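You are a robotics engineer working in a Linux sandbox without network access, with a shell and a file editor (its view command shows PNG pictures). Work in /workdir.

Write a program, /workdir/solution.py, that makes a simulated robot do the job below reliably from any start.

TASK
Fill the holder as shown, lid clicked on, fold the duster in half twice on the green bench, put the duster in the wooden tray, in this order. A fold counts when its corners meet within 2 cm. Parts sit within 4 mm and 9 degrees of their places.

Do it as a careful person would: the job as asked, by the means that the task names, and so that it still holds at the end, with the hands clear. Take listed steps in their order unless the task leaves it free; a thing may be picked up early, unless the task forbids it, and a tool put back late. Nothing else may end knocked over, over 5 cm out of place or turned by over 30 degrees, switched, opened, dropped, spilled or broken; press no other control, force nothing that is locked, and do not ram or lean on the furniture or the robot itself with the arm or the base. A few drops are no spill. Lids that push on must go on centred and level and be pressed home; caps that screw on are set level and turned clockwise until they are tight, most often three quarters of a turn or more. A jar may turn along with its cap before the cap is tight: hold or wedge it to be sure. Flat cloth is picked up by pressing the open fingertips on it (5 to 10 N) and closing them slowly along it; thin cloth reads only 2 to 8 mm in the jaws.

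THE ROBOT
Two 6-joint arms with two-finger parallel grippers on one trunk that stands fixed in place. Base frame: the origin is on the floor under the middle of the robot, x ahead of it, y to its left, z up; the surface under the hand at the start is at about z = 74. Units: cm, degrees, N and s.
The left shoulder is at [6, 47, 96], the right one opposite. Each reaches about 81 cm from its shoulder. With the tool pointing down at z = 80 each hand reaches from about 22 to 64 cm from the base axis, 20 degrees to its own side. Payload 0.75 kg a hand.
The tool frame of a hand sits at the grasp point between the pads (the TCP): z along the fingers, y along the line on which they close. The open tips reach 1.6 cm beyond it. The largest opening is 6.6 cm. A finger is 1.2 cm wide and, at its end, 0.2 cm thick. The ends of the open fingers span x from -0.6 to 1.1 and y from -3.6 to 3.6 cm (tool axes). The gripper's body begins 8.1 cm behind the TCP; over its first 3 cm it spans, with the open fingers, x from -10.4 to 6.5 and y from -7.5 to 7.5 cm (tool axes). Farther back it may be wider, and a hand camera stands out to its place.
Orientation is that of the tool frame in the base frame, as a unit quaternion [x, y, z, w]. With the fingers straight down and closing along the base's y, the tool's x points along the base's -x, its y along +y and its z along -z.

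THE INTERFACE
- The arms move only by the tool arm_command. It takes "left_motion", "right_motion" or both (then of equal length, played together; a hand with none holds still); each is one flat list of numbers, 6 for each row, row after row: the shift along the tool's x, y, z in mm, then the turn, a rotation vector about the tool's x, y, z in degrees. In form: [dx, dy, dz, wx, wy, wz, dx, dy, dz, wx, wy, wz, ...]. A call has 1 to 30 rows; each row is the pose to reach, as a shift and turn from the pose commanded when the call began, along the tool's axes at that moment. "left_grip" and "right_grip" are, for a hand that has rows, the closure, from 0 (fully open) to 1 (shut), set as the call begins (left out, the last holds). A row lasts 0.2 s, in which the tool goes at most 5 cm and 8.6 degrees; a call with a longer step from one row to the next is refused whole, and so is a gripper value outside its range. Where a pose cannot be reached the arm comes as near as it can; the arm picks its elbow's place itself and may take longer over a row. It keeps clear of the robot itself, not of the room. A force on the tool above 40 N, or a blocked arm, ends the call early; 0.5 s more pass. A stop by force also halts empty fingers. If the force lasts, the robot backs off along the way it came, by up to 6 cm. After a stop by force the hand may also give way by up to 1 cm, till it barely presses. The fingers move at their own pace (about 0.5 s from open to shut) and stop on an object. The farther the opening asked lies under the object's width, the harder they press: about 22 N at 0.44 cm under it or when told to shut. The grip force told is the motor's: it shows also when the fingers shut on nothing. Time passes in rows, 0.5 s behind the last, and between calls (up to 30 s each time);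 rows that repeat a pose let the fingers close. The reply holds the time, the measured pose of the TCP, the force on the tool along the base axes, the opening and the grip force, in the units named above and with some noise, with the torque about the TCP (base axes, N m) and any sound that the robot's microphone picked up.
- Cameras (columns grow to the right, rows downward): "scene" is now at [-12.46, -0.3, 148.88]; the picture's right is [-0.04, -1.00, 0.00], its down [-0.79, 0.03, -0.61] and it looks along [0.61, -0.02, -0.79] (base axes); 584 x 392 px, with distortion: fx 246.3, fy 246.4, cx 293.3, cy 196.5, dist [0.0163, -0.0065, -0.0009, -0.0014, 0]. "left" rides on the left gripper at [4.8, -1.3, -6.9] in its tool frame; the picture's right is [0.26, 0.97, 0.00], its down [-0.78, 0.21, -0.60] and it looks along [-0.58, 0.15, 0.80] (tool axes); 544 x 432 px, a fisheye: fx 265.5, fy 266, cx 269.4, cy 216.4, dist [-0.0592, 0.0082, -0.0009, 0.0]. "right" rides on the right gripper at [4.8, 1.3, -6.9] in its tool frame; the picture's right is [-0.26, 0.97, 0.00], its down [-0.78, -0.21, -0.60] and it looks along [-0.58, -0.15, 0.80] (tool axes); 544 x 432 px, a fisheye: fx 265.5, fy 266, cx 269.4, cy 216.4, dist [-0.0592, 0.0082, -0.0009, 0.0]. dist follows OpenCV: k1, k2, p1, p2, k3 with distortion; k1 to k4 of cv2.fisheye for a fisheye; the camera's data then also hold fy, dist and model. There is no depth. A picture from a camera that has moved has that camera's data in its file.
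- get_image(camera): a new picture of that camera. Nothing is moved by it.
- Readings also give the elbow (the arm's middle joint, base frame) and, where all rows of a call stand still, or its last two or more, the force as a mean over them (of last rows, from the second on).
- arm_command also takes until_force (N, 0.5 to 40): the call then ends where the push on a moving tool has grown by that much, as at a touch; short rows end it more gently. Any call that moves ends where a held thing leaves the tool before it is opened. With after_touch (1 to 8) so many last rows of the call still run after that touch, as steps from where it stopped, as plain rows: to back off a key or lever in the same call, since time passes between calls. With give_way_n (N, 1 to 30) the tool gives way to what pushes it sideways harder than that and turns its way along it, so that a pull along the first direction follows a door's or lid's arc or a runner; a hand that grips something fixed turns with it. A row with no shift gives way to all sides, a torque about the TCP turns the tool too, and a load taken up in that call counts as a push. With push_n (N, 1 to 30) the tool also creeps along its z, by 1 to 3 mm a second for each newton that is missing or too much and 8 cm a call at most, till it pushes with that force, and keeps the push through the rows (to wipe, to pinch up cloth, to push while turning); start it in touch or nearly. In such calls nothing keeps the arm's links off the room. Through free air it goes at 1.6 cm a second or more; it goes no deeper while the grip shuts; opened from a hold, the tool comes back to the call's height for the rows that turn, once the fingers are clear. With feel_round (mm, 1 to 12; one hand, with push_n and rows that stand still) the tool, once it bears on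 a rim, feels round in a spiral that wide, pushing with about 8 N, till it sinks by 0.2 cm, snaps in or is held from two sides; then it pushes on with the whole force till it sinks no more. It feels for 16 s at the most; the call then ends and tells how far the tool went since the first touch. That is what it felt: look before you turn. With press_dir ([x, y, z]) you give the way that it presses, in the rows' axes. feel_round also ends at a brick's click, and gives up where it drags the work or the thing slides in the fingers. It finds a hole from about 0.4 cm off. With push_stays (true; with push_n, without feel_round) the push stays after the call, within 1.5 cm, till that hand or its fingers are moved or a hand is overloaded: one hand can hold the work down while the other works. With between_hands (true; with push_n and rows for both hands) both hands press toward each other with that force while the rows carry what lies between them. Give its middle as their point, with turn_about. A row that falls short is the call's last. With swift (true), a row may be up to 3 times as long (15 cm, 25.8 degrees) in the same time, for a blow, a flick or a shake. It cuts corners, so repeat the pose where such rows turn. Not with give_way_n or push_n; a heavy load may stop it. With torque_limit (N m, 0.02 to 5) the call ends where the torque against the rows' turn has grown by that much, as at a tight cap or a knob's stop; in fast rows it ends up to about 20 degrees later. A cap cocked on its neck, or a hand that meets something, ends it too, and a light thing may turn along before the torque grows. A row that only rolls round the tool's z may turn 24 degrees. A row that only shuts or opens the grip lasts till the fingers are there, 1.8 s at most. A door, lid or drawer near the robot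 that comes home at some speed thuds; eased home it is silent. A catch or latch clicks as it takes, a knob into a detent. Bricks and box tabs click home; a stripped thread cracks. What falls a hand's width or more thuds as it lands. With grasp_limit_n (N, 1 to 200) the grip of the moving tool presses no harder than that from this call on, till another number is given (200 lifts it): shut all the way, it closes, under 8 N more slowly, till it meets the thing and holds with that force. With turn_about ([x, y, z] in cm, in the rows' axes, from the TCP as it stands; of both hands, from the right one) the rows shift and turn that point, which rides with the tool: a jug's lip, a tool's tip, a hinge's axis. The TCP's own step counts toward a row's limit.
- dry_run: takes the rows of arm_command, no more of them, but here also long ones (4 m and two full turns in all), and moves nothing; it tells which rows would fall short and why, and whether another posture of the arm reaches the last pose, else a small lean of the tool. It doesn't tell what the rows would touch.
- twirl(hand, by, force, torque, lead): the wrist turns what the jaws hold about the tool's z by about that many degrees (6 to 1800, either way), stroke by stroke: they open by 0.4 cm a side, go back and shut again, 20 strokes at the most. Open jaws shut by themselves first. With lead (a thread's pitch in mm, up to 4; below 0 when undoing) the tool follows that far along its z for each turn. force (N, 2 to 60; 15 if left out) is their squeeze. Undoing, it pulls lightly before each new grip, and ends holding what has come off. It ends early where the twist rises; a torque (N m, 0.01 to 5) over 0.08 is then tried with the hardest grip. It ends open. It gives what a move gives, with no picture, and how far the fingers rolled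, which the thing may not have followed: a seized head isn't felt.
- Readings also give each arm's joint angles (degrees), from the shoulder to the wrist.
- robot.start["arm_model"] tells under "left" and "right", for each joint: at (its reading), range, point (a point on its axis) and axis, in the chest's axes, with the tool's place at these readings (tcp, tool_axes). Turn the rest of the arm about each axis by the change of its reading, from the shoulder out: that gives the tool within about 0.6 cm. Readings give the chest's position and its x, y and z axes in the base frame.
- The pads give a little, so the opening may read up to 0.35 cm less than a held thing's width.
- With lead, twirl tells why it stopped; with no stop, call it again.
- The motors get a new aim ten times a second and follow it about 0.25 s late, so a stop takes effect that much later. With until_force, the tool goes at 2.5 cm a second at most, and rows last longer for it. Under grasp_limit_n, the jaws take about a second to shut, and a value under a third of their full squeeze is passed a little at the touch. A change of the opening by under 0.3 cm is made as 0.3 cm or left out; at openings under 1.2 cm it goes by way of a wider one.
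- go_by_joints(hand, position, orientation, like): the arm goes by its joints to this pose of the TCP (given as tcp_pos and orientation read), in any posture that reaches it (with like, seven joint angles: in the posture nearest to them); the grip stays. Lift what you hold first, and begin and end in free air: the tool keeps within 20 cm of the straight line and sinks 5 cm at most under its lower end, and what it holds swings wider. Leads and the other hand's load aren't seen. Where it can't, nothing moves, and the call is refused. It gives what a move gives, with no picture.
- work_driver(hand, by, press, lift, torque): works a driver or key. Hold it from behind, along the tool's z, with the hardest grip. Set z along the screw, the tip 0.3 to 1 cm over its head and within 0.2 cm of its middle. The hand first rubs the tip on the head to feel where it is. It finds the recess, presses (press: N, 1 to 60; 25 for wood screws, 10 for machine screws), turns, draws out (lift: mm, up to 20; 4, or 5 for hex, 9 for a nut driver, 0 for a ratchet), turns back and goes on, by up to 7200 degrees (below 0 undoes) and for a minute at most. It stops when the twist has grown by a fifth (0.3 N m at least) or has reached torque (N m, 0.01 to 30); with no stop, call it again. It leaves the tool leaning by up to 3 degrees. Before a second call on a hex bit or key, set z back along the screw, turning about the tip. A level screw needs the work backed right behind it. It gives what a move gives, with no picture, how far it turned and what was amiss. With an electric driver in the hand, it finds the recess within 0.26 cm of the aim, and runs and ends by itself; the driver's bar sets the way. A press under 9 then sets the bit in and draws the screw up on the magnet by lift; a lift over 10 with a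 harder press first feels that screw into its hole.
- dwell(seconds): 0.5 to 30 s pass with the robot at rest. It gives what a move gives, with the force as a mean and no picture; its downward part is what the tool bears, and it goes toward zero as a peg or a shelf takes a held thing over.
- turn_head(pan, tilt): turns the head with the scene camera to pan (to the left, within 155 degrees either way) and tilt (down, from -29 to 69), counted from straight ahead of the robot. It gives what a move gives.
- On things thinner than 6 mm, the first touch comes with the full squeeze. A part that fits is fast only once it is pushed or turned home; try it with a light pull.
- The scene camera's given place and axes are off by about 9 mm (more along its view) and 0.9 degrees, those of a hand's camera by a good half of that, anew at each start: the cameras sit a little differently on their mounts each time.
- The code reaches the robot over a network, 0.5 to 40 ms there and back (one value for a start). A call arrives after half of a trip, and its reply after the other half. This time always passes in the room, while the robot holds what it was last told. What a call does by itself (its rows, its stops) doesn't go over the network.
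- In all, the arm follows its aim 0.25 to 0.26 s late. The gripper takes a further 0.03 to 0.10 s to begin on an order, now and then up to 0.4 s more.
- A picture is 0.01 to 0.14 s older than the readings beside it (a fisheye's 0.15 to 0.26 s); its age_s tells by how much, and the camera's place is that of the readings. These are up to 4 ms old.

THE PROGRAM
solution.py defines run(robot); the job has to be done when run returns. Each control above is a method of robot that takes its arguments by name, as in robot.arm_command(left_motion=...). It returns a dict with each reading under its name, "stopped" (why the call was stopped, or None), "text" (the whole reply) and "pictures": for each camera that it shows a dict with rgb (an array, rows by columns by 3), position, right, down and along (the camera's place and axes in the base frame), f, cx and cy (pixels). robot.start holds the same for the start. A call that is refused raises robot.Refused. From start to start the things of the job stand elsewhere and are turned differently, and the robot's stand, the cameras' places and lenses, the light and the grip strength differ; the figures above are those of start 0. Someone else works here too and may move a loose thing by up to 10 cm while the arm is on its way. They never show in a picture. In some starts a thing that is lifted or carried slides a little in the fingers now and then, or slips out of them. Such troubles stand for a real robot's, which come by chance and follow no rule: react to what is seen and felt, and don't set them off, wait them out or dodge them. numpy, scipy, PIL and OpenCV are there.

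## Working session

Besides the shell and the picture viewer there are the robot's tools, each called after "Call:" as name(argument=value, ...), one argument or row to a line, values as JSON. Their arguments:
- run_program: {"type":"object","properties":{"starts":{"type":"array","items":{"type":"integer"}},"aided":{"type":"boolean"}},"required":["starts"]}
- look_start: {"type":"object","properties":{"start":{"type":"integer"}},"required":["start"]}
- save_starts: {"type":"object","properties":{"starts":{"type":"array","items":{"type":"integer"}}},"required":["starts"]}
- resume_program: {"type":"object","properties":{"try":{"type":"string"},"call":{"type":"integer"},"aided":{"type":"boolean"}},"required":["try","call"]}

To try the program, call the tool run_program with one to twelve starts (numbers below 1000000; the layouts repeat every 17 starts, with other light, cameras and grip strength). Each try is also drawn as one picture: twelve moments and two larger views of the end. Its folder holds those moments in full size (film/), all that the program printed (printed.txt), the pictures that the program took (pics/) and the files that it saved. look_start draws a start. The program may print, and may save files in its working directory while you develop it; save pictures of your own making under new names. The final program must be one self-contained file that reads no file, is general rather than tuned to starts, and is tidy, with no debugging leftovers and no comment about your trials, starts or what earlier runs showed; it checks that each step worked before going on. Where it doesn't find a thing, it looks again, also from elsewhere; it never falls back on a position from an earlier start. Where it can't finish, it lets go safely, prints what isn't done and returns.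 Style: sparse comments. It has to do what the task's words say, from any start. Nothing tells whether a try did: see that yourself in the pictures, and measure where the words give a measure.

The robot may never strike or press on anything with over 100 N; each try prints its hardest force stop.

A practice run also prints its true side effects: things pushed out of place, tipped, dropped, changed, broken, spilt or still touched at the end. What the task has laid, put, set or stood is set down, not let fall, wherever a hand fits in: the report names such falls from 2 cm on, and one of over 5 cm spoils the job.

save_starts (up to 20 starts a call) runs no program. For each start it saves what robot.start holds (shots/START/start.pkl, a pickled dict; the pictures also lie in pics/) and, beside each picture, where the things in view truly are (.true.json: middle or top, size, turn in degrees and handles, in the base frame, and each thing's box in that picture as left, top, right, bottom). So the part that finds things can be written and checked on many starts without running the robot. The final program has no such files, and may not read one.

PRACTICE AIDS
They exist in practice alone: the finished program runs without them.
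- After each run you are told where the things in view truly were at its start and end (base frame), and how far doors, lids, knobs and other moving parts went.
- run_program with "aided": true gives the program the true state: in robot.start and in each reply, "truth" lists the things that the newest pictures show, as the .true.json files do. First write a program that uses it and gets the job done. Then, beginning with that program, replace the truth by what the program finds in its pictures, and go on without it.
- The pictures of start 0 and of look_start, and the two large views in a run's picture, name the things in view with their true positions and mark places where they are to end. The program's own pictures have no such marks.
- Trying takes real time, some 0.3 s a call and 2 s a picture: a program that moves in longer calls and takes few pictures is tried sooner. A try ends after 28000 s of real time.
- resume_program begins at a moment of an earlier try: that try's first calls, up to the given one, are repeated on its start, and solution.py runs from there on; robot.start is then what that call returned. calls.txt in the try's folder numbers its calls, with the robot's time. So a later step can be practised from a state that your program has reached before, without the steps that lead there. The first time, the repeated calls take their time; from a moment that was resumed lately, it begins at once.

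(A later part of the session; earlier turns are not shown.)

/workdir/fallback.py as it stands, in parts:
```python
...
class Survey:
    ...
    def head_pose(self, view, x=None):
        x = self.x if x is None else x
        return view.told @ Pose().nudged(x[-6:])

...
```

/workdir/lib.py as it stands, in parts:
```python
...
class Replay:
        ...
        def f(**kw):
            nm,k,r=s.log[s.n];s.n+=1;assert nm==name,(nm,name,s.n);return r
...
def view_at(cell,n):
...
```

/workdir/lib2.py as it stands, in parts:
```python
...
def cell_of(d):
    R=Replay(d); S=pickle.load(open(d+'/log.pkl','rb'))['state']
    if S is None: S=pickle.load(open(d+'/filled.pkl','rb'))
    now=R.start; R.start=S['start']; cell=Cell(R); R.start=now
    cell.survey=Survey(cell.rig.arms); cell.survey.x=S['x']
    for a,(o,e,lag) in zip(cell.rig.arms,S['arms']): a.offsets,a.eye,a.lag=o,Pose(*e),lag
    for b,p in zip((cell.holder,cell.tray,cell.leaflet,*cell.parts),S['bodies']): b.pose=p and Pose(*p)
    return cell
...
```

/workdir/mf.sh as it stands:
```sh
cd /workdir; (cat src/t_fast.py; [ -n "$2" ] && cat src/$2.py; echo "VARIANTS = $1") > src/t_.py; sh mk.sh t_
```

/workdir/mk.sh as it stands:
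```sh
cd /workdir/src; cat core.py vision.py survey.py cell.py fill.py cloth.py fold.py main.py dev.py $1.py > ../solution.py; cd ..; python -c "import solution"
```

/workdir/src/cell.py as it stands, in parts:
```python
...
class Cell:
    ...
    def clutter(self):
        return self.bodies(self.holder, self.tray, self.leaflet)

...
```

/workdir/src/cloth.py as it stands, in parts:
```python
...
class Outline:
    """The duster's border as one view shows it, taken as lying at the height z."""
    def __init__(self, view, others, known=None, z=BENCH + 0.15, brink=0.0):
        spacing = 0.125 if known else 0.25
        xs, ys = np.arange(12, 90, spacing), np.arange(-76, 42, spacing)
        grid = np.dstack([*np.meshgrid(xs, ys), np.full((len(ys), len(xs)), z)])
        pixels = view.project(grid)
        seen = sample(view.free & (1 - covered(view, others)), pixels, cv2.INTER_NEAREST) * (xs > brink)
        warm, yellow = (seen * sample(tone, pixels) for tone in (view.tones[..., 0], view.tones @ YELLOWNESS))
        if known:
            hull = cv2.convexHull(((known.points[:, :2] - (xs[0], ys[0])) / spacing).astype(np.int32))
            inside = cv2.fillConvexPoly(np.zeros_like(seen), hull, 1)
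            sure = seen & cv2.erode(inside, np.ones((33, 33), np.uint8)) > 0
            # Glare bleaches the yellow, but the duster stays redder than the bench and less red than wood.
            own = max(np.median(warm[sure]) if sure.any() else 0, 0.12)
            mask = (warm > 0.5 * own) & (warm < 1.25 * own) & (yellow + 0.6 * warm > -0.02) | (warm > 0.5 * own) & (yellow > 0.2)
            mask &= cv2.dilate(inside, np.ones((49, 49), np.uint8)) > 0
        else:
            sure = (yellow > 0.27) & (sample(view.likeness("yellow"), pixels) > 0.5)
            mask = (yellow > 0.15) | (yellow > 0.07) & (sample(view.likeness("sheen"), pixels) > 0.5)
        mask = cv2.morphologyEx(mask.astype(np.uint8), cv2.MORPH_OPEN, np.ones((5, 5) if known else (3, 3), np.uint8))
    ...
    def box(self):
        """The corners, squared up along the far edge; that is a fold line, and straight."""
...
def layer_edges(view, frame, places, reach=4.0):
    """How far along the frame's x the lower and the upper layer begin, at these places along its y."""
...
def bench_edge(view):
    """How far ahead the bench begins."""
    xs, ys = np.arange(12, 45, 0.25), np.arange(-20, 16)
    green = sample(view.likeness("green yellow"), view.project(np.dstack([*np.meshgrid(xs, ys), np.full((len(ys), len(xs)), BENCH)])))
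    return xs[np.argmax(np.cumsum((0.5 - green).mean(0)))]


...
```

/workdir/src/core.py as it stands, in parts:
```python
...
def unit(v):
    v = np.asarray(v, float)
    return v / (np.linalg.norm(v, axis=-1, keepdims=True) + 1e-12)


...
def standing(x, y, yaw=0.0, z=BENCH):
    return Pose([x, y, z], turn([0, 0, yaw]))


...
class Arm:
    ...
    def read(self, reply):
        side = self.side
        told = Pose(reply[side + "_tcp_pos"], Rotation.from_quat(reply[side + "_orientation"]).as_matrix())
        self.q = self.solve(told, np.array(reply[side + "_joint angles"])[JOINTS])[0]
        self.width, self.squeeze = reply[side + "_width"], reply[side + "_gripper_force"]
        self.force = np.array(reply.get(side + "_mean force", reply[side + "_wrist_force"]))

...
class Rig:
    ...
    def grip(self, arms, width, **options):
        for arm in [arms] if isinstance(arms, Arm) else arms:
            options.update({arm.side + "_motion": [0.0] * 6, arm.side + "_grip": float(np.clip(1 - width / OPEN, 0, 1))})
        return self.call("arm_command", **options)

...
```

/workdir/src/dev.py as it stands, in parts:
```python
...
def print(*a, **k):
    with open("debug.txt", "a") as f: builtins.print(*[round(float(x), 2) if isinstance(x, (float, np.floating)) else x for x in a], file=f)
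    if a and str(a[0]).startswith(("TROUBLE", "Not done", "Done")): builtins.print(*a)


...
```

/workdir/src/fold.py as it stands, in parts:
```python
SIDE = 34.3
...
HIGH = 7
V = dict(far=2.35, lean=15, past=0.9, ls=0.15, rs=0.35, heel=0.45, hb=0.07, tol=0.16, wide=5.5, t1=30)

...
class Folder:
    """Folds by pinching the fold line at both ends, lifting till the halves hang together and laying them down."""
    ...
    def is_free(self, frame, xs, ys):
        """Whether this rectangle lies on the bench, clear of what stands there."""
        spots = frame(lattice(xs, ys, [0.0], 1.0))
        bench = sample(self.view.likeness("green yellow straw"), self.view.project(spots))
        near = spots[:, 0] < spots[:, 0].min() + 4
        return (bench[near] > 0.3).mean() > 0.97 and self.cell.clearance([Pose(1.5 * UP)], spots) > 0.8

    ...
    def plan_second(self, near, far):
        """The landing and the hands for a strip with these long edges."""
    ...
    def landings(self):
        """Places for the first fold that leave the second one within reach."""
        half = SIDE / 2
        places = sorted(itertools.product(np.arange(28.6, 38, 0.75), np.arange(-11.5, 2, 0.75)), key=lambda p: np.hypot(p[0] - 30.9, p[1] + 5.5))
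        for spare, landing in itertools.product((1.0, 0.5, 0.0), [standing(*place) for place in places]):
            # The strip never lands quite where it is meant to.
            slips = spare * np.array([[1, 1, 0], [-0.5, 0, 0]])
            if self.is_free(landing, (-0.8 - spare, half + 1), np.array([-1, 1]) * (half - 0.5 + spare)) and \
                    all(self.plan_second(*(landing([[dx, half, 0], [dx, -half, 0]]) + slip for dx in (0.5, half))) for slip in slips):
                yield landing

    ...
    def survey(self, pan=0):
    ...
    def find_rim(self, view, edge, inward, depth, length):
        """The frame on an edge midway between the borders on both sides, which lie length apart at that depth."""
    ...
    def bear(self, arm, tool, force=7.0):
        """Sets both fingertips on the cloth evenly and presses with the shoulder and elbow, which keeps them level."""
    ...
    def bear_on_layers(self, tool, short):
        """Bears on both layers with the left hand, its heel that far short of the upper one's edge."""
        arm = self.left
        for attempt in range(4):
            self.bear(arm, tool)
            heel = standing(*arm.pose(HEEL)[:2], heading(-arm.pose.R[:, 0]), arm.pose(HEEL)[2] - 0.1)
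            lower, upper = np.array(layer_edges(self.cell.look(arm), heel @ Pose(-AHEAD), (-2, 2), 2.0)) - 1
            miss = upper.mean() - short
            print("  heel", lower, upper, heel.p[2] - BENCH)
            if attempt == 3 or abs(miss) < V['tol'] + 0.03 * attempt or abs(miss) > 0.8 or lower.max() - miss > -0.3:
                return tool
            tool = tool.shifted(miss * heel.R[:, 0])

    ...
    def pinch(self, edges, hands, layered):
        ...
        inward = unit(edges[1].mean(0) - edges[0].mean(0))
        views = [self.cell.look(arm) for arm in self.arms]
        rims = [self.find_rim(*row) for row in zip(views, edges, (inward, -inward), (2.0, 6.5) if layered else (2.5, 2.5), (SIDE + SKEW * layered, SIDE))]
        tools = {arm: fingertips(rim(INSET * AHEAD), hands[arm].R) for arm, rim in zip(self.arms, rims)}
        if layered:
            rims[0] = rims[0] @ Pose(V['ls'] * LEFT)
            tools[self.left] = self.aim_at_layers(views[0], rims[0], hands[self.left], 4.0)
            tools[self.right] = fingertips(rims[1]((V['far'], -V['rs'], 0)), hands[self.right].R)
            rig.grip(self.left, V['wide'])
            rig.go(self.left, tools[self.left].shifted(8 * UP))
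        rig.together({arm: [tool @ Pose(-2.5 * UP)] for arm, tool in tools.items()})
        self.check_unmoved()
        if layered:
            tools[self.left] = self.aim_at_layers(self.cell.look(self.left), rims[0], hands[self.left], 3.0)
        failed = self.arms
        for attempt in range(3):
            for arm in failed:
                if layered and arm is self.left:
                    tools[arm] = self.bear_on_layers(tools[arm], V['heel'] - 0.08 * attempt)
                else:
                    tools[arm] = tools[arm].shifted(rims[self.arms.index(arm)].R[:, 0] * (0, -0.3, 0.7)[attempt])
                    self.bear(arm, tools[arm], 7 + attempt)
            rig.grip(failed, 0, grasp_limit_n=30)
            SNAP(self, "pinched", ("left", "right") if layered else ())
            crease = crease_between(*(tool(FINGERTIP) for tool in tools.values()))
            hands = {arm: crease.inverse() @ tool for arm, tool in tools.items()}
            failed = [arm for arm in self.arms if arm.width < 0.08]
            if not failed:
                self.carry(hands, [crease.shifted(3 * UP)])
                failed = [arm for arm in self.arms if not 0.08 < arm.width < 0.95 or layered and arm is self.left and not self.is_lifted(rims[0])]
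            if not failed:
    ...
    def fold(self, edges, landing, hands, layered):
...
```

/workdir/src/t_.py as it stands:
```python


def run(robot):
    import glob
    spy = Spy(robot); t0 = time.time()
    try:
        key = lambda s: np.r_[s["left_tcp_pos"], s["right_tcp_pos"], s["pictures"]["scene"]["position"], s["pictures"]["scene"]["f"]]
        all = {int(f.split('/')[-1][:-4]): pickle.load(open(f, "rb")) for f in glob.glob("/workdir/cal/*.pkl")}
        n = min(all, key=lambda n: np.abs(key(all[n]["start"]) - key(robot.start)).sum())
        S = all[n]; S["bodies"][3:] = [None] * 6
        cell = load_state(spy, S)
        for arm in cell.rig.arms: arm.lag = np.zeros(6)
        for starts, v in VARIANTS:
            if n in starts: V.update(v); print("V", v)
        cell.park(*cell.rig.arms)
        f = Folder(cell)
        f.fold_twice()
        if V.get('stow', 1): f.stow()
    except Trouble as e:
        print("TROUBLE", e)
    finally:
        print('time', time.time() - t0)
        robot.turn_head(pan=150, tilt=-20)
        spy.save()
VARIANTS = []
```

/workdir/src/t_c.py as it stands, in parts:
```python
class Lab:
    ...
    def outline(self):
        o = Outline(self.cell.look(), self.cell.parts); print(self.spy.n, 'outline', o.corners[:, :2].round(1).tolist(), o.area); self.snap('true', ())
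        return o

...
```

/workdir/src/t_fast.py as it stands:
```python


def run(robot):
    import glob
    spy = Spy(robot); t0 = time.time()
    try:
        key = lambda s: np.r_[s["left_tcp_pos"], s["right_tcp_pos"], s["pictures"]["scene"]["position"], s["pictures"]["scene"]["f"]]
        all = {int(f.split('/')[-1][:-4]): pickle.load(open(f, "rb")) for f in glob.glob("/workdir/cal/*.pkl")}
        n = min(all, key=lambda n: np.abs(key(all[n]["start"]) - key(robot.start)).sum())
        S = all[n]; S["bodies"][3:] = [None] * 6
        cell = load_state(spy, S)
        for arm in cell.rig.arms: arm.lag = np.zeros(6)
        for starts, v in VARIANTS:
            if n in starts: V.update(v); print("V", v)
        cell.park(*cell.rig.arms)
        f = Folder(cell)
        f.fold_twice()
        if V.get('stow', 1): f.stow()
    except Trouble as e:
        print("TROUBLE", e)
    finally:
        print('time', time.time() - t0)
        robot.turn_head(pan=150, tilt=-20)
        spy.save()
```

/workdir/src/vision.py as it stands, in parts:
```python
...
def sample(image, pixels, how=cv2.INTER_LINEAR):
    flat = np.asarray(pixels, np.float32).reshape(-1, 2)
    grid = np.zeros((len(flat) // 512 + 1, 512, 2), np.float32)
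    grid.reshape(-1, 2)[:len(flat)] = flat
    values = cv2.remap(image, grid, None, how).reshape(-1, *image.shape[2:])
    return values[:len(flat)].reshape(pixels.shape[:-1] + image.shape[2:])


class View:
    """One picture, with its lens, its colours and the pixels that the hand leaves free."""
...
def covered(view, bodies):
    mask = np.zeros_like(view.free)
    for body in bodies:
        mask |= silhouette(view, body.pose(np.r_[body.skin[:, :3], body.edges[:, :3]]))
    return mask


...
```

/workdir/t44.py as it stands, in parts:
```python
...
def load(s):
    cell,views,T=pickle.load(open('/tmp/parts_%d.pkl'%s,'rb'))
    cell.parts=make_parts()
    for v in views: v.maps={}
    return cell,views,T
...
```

View /workdir/pics/a.png

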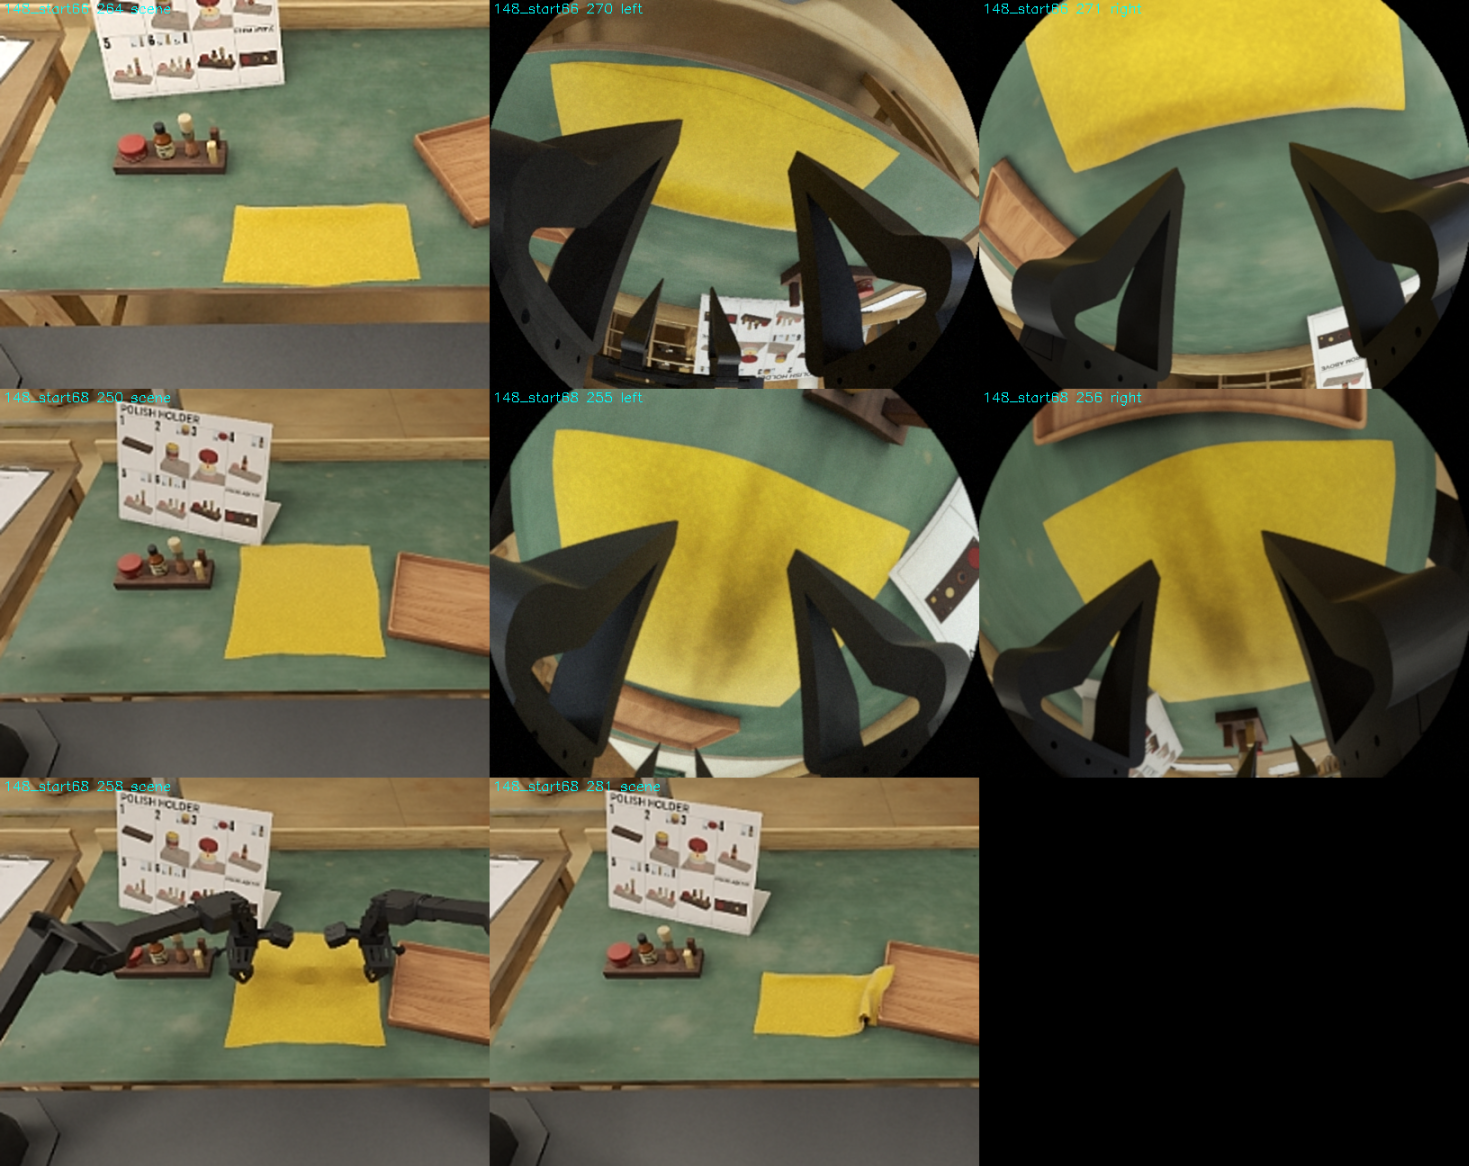

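```bash
cd /workdir && cat lib2.py | head -60; sed -n 262,284p runs/148_start68/calls.txt | cut -c1-200; ls runs/148_start68/film; python - <<'E'
import pickle,numpy as np
np.set_printoptions(precision=2,suppress=True,linewidth=200)
L=pickle.load(open('/workdir/runs/148_start68/log.pkl','rb'))['log']
for n in range(265,282):
    name,k,r=L[n-1]
    if name=='get_image': continue
    print(n,name,r['t'],r['left_tcp_pos'],r['right_tcp_pos'],r['left_width'],r['right_width'],r['left_wrist_force'],r['right_wrist_force'],r['stopped'])
E
```

```text
import os
os.environ['MODS']='core vision survey cell fill cloth fold'
exec(open('/workdir/lib.py').read())
def SNAP(*a): pass
def DESC(h): return ''
def cell_of(d):
    R=Replay(d); S=pickle.load(open(d+'/log.pkl','rb'))['state']
    if S is None: S=pickle.load(open(d+'/filled.pkl','rb'))
    now=R.start; R.start=S['start']; cell=Cell(R); R.start=now
    cell.survey=Survey(cell.rig.arms); cell.survey.x=S['x']
    for a,(o,e,lag) in zip(cell.rig.arms,S['arms']): a.offsets,a.eye,a.lag=o,Pose(*e),lag
    for b,p in zip((cell.holder,cell.tray,cell.leaflet,*cell.parts),S['bodies']): b.pose=p and Pose(*p)
    return cell
def looks(cell):
    """call numbers of left/right picture pairs taken before a pinch"""
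    L=cell.robot.log
    cam=lambda i: L[i][1].get('camera') if i<len(L) else None
    return [i+1 for i in range(len(L)) if cam(i)=='left' and cam(i+1)=='right' and L[i-1][1].get('grasp_limit_n') is None]
262 465.8 s arm_command
263 467.2 s arm_command
264 468.6 s arm_command
265 470.1 s arm_command
266 471.9 s arm_command
267 473.7 s arm_command
268 479.6 s arm_command
269 481.2 s arm_command
270 483.6 s arm_command
271 485.6 s arm_command
272 487.5 s arm_command
273 489.5 s arm_command
274 491.5 s arm_command
275 492.4 s arm_command
276 494.8 s arm_command
277 497.0 s arm_command
278 501.6 s arm_command
279 506.4 s arm_command
280 507.4 s turn_head
281 507.5 s get_image
282 510.1 s arm_command
283 516.5 s arm_command
284 522.2 s arm_command
00_0s.png
01_23s.png
02_58s.png
03_88s.png
04_140s.png
05_184s.png
06_244s.png
07_305s.png
08_381s.png
09_460s.png
10_568s.png
11_647s.png
265 arm_command 470.1 [48.98, 10.63, 76.0] [48.7, -18.35, 75.65] 4.5 4.5 [0.4, 0.9, 7.0] [-0.4, -1.1, 7.9] None
266 arm_command 471.9 [48.93, 10.63, 76.01] [48.66, -18.34, 75.62] 0.21 0.21 [0.5, 0.0, 5.9] [-1.4, -0.6, 9.1] None
267 arm_command 473.7 [49.06, 10.56, 78.66] [48.61, -18.39, 78.08] 0.21 0.21 [2.9, -2.3, -0.5] [0.3, 0.3, -1.5] None
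268 arm_command 479.6 [23.77, 12.07, 94.09] [24.69, -16.33, 93.6] 0.21 0.21 [1.5, -2.5, -0.5] [1.1, 2.9, 0.5] None
269 arm_command 481.2 [20.74, 12.39, 94.09] [21.82, -16.02, 93.63] 0.21 0.21 [0.7, -0.7, 0.5] [0.9, 1.9, 0.8] None
270 arm_command 483.6 [21.55, 11.95, 86.37] [21.57, -16.22, 85.71] 0.21 0.21 [0.8, -0.2, 0.0] [0.6, -0.1, 0.4] None
271 arm_command 485.6 [27.24, 12.05, 85.7] [27.31, -16.7, 84.61] 0.21 0.21 [-0.6, 0.4, -0.6] [-1.4, -0.4, -1.1] None
272 arm_command 487.5 [32.81, 11.84, 84.45] [32.69, -16.51, 83.08] 0.21 0.21 [0.5, -0.1, -0.6] [-1.5, -0.5, -0.6] None
273 arm_command 489.5 [38.05, 11.97, 82.59] [37.97, -16.52, 81.1] 0.21 0.21 [-1.8, 1.1, 0.2] [0.4, 0.7, -0.5] None
274 arm_command 491.5 [43.24, 12.08, 79.88] [42.94, -16.62, 78.49] 0.21 0.21 [-2.2, 1.2, -0.3] [3.2, 2.0, -1.0] None
275 arm_command 492.4 [43.31, 12.05, 79.82] [42.95, -16.65, 78.43] 3.31 3.31 [2.2, -2.2, 0.0] [2.5, 2.3, -0.6] None
276 arm_command 494.8 [42.96, 12.36, 83.97] [43.24, -16.13, 83.5] 3.31 3.31 [2.6, -1.5, -0.5] [2.3, 1.3, -1.1] None
277 arm_command 497.0 [42.94, 19.37, 85.97] [43.25, -23.16, 85.77] 3.31 3.31 [2.8, -1.4, 1.6] [-1.0, 0.6, 0.9] None
278 arm_command 501.6 [30.38, 50.72, 102.04] [43.28, -23.14, 85.8] 3.31 3.31 [-0.5, -0.8, -1.6] [-0.2, 1.3, 0.5] None
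279 arm_command 506.4 [30.29, 50.68, 102.02] [30.26, -52.42, 102.05] 3.31 3.31 [-0.8, -0.1, 0.2] [0.6, 1.7, 0.1] None
280 turn_head 507.4 [30.29, 50.68, 102.03] [30.26, -52.42, 102.04] 3.31 3.31 [-0.3, -0.3, -0.5] [-0.2, 0.7, 0.8] None
```

View /workdir/runs/148_start68/film.png

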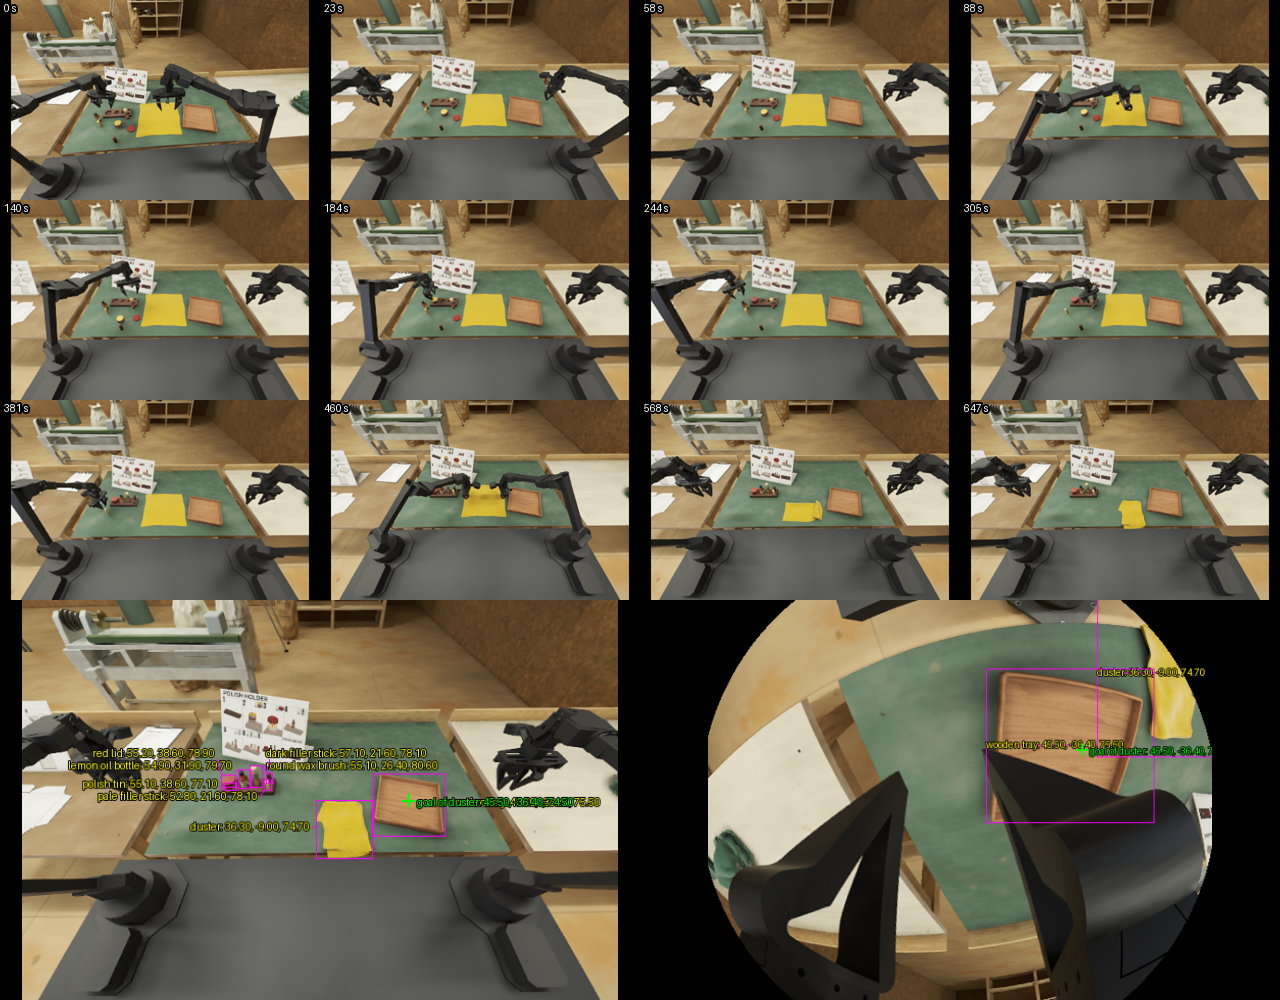

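```bash
cd /workdir && cat lib.py | head -50; cat > t93.py <<'E'
exec(open('/workdir/lib2.py').read())
d='/workdir/runs/148_start66'
cell=cell_of(d); f=Folder(cell); L=cell.robot.log
def view(n):
    p=L[n-1][2]['pictures']; c=list(p)[0]
    if c=='scene':
        v=View(p[c],None); v.pose=cell.survey.head_pose(v)
    else:
        a=getattr(cell.rig,c); a.read(L[n-1][2]); v=View(p[c],a)
    return v
f.view=view(231); f.brink=bench_edge(f.view); print('brink',f.brink)
half=SIDE/2
for x in np.arange(30.85,35,0.75):
  for y in (-8.5,-5.5,-2.5):
    l=standing(x,y)
    print(round(x,2),y,[bool(f.is_free(l,(-0.8-s,half+1),np.array([-1,1])*(half-0.5+s))) for s in (1,.5,0)],[bool(f.plan_second(*(l([[dx,half,0],[dx,-half,0]])+slip for dx in (0.5,half)))) for slip in np.array([[1,1,0],[.5,.5,0],[0,0,0],[-.5,0,0]])])
E
time python t93.py; grep -h "^plan" runs/14[678]_*/debug.txt | grep "(-[89]" | awk '{print $5,$6}' | sort | uniq -c
```

```text
import pickle,json,sys,os
for f in os.environ.get('MODS','core vision survey cell fill').split():
    exec(compile(open(f'/workdir/src/{f}.py').read(),f'/workdir/src/{f}.py','exec'))
np.set_printoptions(precision=2,suppress=True,linewidth=200)
def draw(view,bodies,sc=2,box=None,gamma=.8):
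    im=cv2.resize((255*(view.lens['rgb']/255.)**gamma).astype(np.uint8),None,fx=sc,fy=sc,interpolation=2)
    cv2.drawContours(im,cv2.findContours(cv2.resize(view.free,None,fx=sc,fy=sc,interpolation=0),1,1)[0],-1,(255,0,255),1)
    for b,pose in bodies:
        l,px,ac,w,n=match_edges(b,pose,view,2,[])
        for u in view.project(pose(b.contour(pose.inverse()(view.pose.p))[:,:3]))*sc+(sc-1)/2: cv2.circle(im,(int(u[0]*16),int(u[1]*16)),10,(0,255,255),-1,16,4)
    if box: im=im[int(box[1]*sc):int(box[3]*sc),int(box[0]*sc):int(box[2]*sc)]
    return im
def sheet(ims,cols,name='pics/a.png'):
    ims=list(ims)
    while len(ims)%cols: ims.append(ims[0]*0)
    cv2.imwrite(name,np.vstack([np.hstack(ims[i:i+cols]) for i in range(0,len(ims),cols)])[:,:,::-1])
def truth(s):
    T={}
    for c in ['scene','left','right']:
        for t in json.load(open(f'/workdir/shots/{s%17}/pics/000_{c}.true.json'))['things']: T[t['name']+('_top' if 'top' in t else '')]=t
    return T
NAMES={'tin':'polish tin','lid':'red lid','bottle':'lemon oil bottle','brush':'round wax brush','pale stick':'pale filler stick','dark stick':'dark filler stick'}
class Replay:
    class Refused(Exception): pass
    def __init__(s,d):
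        L=pickle.load(open(d+'/log.pkl','rb'));s.start=L['start'];s.log=L['log'];s.n=0;s.truth={};s.extra=L.get('extra')
    def __getattr__(s,name):
        def f(**kw):
            nm,k,r=s.log[s.n];s.n+=1;assert nm==name,(nm,name,s.n);return r
        return f
def DEV(*a): return ''
def view_at(cell,n):
    log=cell.robot.log
    r=next(log[i][2] for i in range(n-1,-1,-1) if 'left_tcp_pos' in log[i][2])
    for a in cell.rig.arms:
        a.q=np.array(r[a.side+'_joint angles'])[JOINTS];a.read(r)
    (c,p),=log[n-1][2]['pictures'].items()
    v=View(p,None if c=='scene' else getattr(cell.rig,c))
    if c=='scene': v.pose=cell.survey.head_pose(v)
    return v
def truth_at(cell,n):
    T={}
    for r in [cell.robot.start]+[l[2] for l in cell.robot.log[:n]]:
        for t in r.get('truth') or []: T[t['name']+('_top' if 'top' in t else '')]=t
    return T
brink 29.5
30.85 -8.5 [False, False, True] [True, True, True, True]
30.85 -5.5 [False, False, True] [True, True, True, True]
30.85 -2.5 [False, False, True] [False, True, True, True]
31.6 -8.5 [True, True, True] [True, True, True, True]
31.6 -5.5 [True, True, True] [True, True, True, True]
31.6 -2.5 [True, True, True] [False, False, True, True]
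32.35 -8.5 [True, True, True] [True, True, True, True]
32.35 -5.5 [True, True, True] [True, True, True, True]
32.35 -2.5 [True, True, True] [False, False, False, True]
33.1 -8.5 [True, True, True] [True, True, True, True]
33.1 -5.5 [True, True, True] [True, True, True, True]
33.1 -2.5 [True, True, True] [False, False, False, False]
33.85 -8.5 [True, True, True] [True, True, False, True]
33.85 -5.5 [True, True, True] [False, True, True, True]
33.85 -2.5 [True, True, True] [False, False, False, False]
34.6 -8.5 [True, True, True] [True, False, False, False]
34.6 -5.5 [True, True, True] [False, False, True, True]
34.6 -2.5 [True, True, True] [False, False, False, False]
      5 [28.6 -1.75
      3 [29.35 -2.5
      3 [30.1 -4.
      1 [30.85 -4.75
     13 [30.85 -5.5
      9 [31.6 -5.5
      1 ] [31.6
real	0m18.946s
user	0m18.938s
sys	0m0.149s
```

```bash
cd /workdir && python - <<'E'
s=open('src/fold.py').read()
s=s.replace("self.is_free(landing, (-0.8 - spare, half + 1)","self.is_free(landing, (-1.5 - spare, half + 1)")
open('src/fold.py','w').write(s)
s=open('src/cloth.py').read()
s=s.replace("""        seen = sample(view.free & (1 - covered(view, others)), pixels, cv2.INTER_NEAREST) * (xs > brink)
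        warm, yellow = (seen * sample(tone, pixels) for tone""","""        seen = sample(view.free & (1 - covered(view, others)), pixels, cv2.INTER_NEAREST)
        warm, yellow = (seen * (xs > brink) * sample(tone, pixels) for tone""")
s=s.replace("sure = seen & cv2.erode(inside, np.ones((33, 33), np.uint8)) > 0","sure = seen & cv2.erode(inside, np.ones((33, 33), np.uint8)) > 0")
open('src/cloth.py','w').write(s)
E
cat > t94.py <<'E'
exec(open('/workdir/lib2.py').read())
cell=cell_of('/workdir/runs/148_start66'); f=Folder(cell)
f.view=view_at(cell,264); f.brink=29.5; f.outline=Outline(f.view,cell.clutter()); c=f.outline.box()
edges=[c[:2],c[2:]]; inward=unit(edges[1].mean(0)-edges[0].mean(0))
v=view_at(cell,270); rim=f.find_rim(v,edges[0],inward,2.0,35); print(layer_edges(v,rim,(-2.25,2.25)))
E
python t94.py
cat > t95.py <<'E'
import sys,glob,re,numpy as np
num=lambda l:[float(x) for x in re.findall(r'-?\d+\.?\d*',l)]
rows=[]
for a in sys.argv[1:]:
  for d in sorted(glob.glob('/workdir/runs/%s_*'%a),key=lambda d:int(d.split('start')[1])):
    T=open(d+'/debug.txt').read().split('\n')
    g=lambda l:num(l.split('c3')[1].replace('c0','').replace('c1-2','').replace('c2',''))
    f1=[l for l in T if 'outline' in l and 'c1-2' in l and abs(num(l.split('c0')[1])[0])<8]
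    pin=[l for l in T if 'pinched' in l and 'c1-2' in l and abs(num(l.split('c0')[1])[0])<8]
    res=[l for l in T if 'outline' in l and 'ALL' in l]
    if not(f1 and pin and res): continue
    f,p=g(f1[-1]),g(pin[-1]); r=num(res[0].split(' x ')[1])
    C=lambda v:np.array([[v[0]+v[2],v[1]+v[3]],[v[0]+v[6]+v[4],v[1]+v[7]+v[5]],[v[0]+v[6],v[1]+v[7]],[v[0],v[1]]])
    D=C(p)-C(f); t=(r[4]+r[5]-r[3])/2; u=(r[3]+r[4]-r[5])/2
    rows.append([t,u,D[3,0]-D[2,0],D[3,0]+D[2,0],D[3,1]+D[2,1],D[0,0]-D[1,0],D[0,0]+D[1,0],D[0,1]+D[1,1],p[8],p[9],len(pin),int(a),int(d.split('start')[1])])
R=np.array(rows); np.set_printoptions(precision=2,suppress=True,linewidth=200)
print('t u | Lrot Lbow Lshift | Urot Ubow Ushift | wl wr n')
print(R[np.argsort(R[:,0])])
X=R[(R[:,10]==1)&(np.abs(R[:,0])<5)]
print(np.corrcoef(X.T)[:2])
for k in(0,1):
    A=np.c_[X[:,2:8],np.ones(len(X))]; w=np.linalg.lstsq(A,X[:,k],rcond=None)[0]; print(w,X[:,k].std(),(A@w-X[:,k]).std())
E
python t95.py 139 140 141 145 146 147
```

```text
  rim [29.71 -4.63 73.83] ends 2 -0.36897513776057683
(array([0.14, 0.09]), array([1.72, 1.99]))
t u | Lrot Lbow Lshift | Urot Ubow Ushift | wl wr n
[[ -3.35   0.15  -0.8   -1.6    0.2   -0.7   -0.9    0.8    0.41   0.19   1.   145.     4.  ]
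 [ -1.7    0.2   -0.9   -0.5    0.8   -1.1   -0.5    0.4    0.24   0.8    1.   140.    34.  ]
 [ -1.5   -0.3    0.     0.6    0.5   -0.1    1.5    0.3    0.36   0.2    1.   147.     2.  ]
 [ -1.3    0.6    0.2   -0.8    0.7    0.2   -0.     0.2    0.4    0.16   1.   139.     3.  ]
 [ -1.15   0.85  -0.3   -0.9    0.3   -0.6   -0.4   -0.1    0.35   0.22   1.   139.     4.  ]
 [ -1.1    1.    -0.3   -0.7    0.2   -0.2    0.     0.4    0.69   0.23   1.   141.    42.  ]
 [ -1.1    0.2   -0.2   -1.     0.3   -1.2    0.4   -0.1    0.25   0.18   1.   145.    34.  ]
 [ -1.1    0.4   -1.1    0.1    0.3   -1.2    0.8    0.2    0.82   0.26   1.   147.     8.  ]
 [ -0.95   0.35  -0.2   -0.4    1.    -0.5    1.5    0.7    0.35   0.21   1.   145.    42.  ]
 [ -0.8    0.8    0.4   -0.6    0.5    0.4   -0.     0.5    0.76   0.16   1.   145.    12.  ]
 [ -0.75  -0.65   0.5   -0.9    1.1    0.9   -0.5    1.7    0.19   0.19   1.   145.    38.  ]
 [ -0.75   0.75  -0.3   -0.3    0.5   -0.3   -0.1    0.2    0.36   0.17   1.   140.     8.  ]
 [ -0.5    0.6    0.8   -1.     1.     0.7   -0.9    0.8    0.24   0.3    1.   139.    12.  ]
 [ -0.45  -0.65   0.2   -2.6    0.7    0.6   -2.4    1.8    0.27   0.84   1.   147.    36.  ]
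 [ -0.45  -0.25  -0.7   -0.5    0.6   -0.3    0.1    0.7    0.22   0.24   1.   147.     3.  ]
 [ -0.45   0.85   0.4   -0.8    0.9    0.4   -0.4    0.6    0.38   0.16   1.   141.    12.  ]
 [ -0.4    1.     0.5   -0.7    0.6    0.    -0.2    0.1    0.27   0.69   1.   141.     2.  ]
 [ -0.4    0.1   -0.2   -0.6    0.3    0.1    0.1    0.5    0.3    0.19   1.   139.    38.  ]
 [ -0.35   0.85   0.1   -1.1    0.6    0.1   -0.7    0.7    0.22   0.2    1.   146.     2.  ]
 [ -0.2    0.3    0.1   -0.7    0.4    0.4    0.     0.5    0.35   0.21   1.   139.    42.  ]
 [ -0.2    0.7   -0.9   -1.3    0.1   -0.6   -1.    -0.1    0.26   0.2    1.   145.     3.  ]
 [ -0.15   0.25  -0.3   -1.1    0.5    0.3   -1.1    0.7    0.22   0.18   1.   139.     2.  ]
 [ -0.15   0.55   0.2   -0.6    0.6   -0.1    0.5    0.2    0.38   0.81   1.   141.     4.  ]
 [ -0.1    0.7    0.    -1.2    0.6   -0.1   -0.5    0.3    0.22   0.2    1.   146.     3.  ]
 [ -0.1   -0.9   -0.6   -2.     0.4   -0.1   -1.9    1.4    0.23   0.23   1.   139.    13.  ]
 [ -0.1    1.3    0.4   -0.8    0.7    0.1   -0.5    0.5    0.38   0.16   1.   146.    12.  ]
 [ -0.05   0.85  -0.1   -0.9    0.3    0.    -0.4    0.1    0.26   0.18   1.   141.     3.  ]
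 [ -0.05   0.85  -0.1   -0.5    0.5   -0.3   -0.5    0.2    0.36   0.3    1.   139.     8.  ]
 [  0.    -0.3   -0.4   -1.4    0.3   -0.6   -0.6   -0.     0.24   0.35   1.   146.     9.  ]
 [  0.     0.3    4.4   -4.8   -0.4    2.4   -2.6    0.5    0.53   0.2    1.   141.    13.  ]
 [  0.05   0.25   0.1   -0.7    0.3    0.3    0.3    0.4    0.74   0.76   1.   147.    42.  ]
 [  0.05  -1.35   0.3   -1.1    1.3    0.9   -0.5    1.6    0.18   0.18   1.   146.    38.  ]
 [  0.05   0.75   0.8   -1.     1.2    0.8   -0.8    0.8    0.3    0.3    1.   140.     4.  ]
 [  0.1    1.2    0.1   -0.7    0.6    1.    -0.6    1.1    0.24   0.16   1.   147.    12.  ]
 [  0.15  -2.75   0.2   -0.2    0.4    0.7    1.3    0.3    0.23   0.23   1.   147.    13.  ]
 [  0.2    0.3   -0.6   -0.2    0.4   -0.4    0.4    0.6    0.54   0.24   1.   147.     4.  ]
 [  0.25   0.65   0.    -1.4    0.5   -0.4   -0.6    0.4    0.27   0.18   1.   139.    36.  ]
 [  0.3    0.4   -0.5   -0.3    0.6   -0.7    0.3    0.6    0.59   0.17   1.   141.    34.  ]
 [  0.3   -0.3   -0.2   -0.6    0.6   -0.6    0.4    0.     0.27   0.18   1.   146.    34.  ]
 [  0.55   0.15  -0.4   -0.8    0.1   -0.7    0.1    0.1    0.3    0.33   1.   145.     8.  ]
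 [  0.55  -0.95  -0.8    0.2    0.5   -0.3    1.3    0.4    0.59   0.73   1.   146.    13.  ]
 [  0.6    0.3   -0.2   -1.     0.1    0.    -0.8    0.3    0.49   0.54   1.   146.     4.  ]
 [  0.6    0.    -0.2   -0.2    0.8    0.1    0.1    0.8    0.26   0.26   1.   141.     8.  ]
 [  0.7    0.4    0.1   -0.1    0.7    0.2    0.4    0.6    0.83   0.65   1.   145.     0.  ]
 [  0.7    0.1    0.    -0.8    0.2    0.1    0.3    0.2    0.25   0.62   1.   147.    38.  ]
 [  0.7    0.8   -0.5   -0.5    0.4   -0.1    0.1    0.7    0.68   0.29   1.   147.     9.  ]
 [  0.85  -1.25   0.3   -0.9    0.4    0.3    0.5   -0.2    0.23   0.2    1.   146.    36.  ]
 [  0.85  -1.25   0.2   -1.8    0.4   -0.3   -0.7   -0.1    0.24   0.21   1.   147.    34.  ]
 [  0.9    0.1   -1.1   -0.1    0.5   -0.8    0.4   -0.1    0.24   0.18   1.   141.     9.  ]
 [  0.9    0.2   -0.1   -0.7    0.3   -0.3    0.5    0.2    0.72   0.72   1.   141.    38.  ]
 [  1.    -1.7   -1.6    0.2    0.5   -1.6    1.     1.4    0.21   0.52   1.   141.     0.  ]
 [  1.35  -1.95   0.9   -1.1    1.1    1.7    0.3    0.8    0.23   0.21   1.   146.    42.  ]
 [  1.7    0.3   -0.1   -1.3    0.5    1.    -1.     1.3    0.2    0.2    1.   139.    34.  ]
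 [  1.75   0.15   0.    -0.6    0.6    0.1   -0.3    0.2    0.65   0.52   1.   139.     0.  ]
 [  1.85  -0.25  -0.2   -1.2    0.5    0.4   -1.2    1.     0.26   0.31   1.   139.     9.  ]
 [  2.6   -1.3    0.9   -1.3    0.5    1.8   -0.2   -0.1    0.2    0.15   1.   141.    36.  ]
 [  2.85  -0.95   0.8   -1.     0.5    1.7   -0.1    0.     0.82   0.17   1.   146.     8.  ]
 [  3.7   -0.3    1.8   -1.4    0.3    1.2   -1.2   -0.6    0.26   0.18   2.   147.     0.  ]
 [  3.95   0.05   0.8   -2.6    0.9    1.3   -1.7    0.4    0.26   0.16   1.   140.    38.  ]
 [  8.    -1.5    2.8    2.2   -0.9    3.2    3.6   -0.5    0.21   0.36   3.   146.     0.  ]]
[[ 1.   -0.33  0.2  -0.16  0.08  0.44 -0.09 -0.07  0.01  0.01   nan -0.08  0.15]
 [-0.33  1.   -0.01  0.02 -0.12 -0.2  -0.2  -0.16  0.24 -0.03   nan -0.27 -0.26]]
[-1.25 -0.7   0.41  1.56  0.34 -0.86 -0.36] 1.1387526422632763 0.89647241068612
[ 1.02  1.41 -0.3  -0.79 -1.24 -0.27  1.41] 0.8252503853819926 0.610556839839928
numpy/lib/_function_base_impl.py:3065: RuntimeWarning: invalid value encountered in divide
  c /= stddev[:, None]
numpy/lib/_function_base_impl.py:3066: RuntimeWarning: invalid value encountered in divide
  c /= stddev[None, :]
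```

```bash
cd /workdir && python - <<'E'
s=open('src/fold.py').read()
s=s.replace("rs=0.35, heel","rs=0.35, Fr=7.0, Fl=7.0, pr=4.5, lim=30, heel")
s=s.replace("            self.bear(arm, tool)\n            heel =","            self.bear(arm, tool, V['Fl'])\n            heel =")
s=s.replace("self.bear(arm, tools[arm], 7 + attempt)","self.bear(arm, tools[arm], (V['Fr'] if layered else 7) + attempt)")
s=s.replace("            rig.grip(self.left, V['wide'])\n","            rig.grip(self.left, V['wide'])\n            rig.grip(self.right, V['pr'])\n")
s=s.replace("rig.grip(failed, 0, grasp_limit_n=30)","rig.grip(failed, 0, grasp_limit_n=V['lim'])")
open('src/fold.py','w').write(s)
E
sh mf.sh "[((0,3,9,38),dict(stow=0,Fr=15,Fl=12)),((2,4,12,42),dict(stow=0,far=3.6)),((8,13,34,36),dict(stow=0,pr=3.3,wide=4.5))]"
```

```text
(no output)
```

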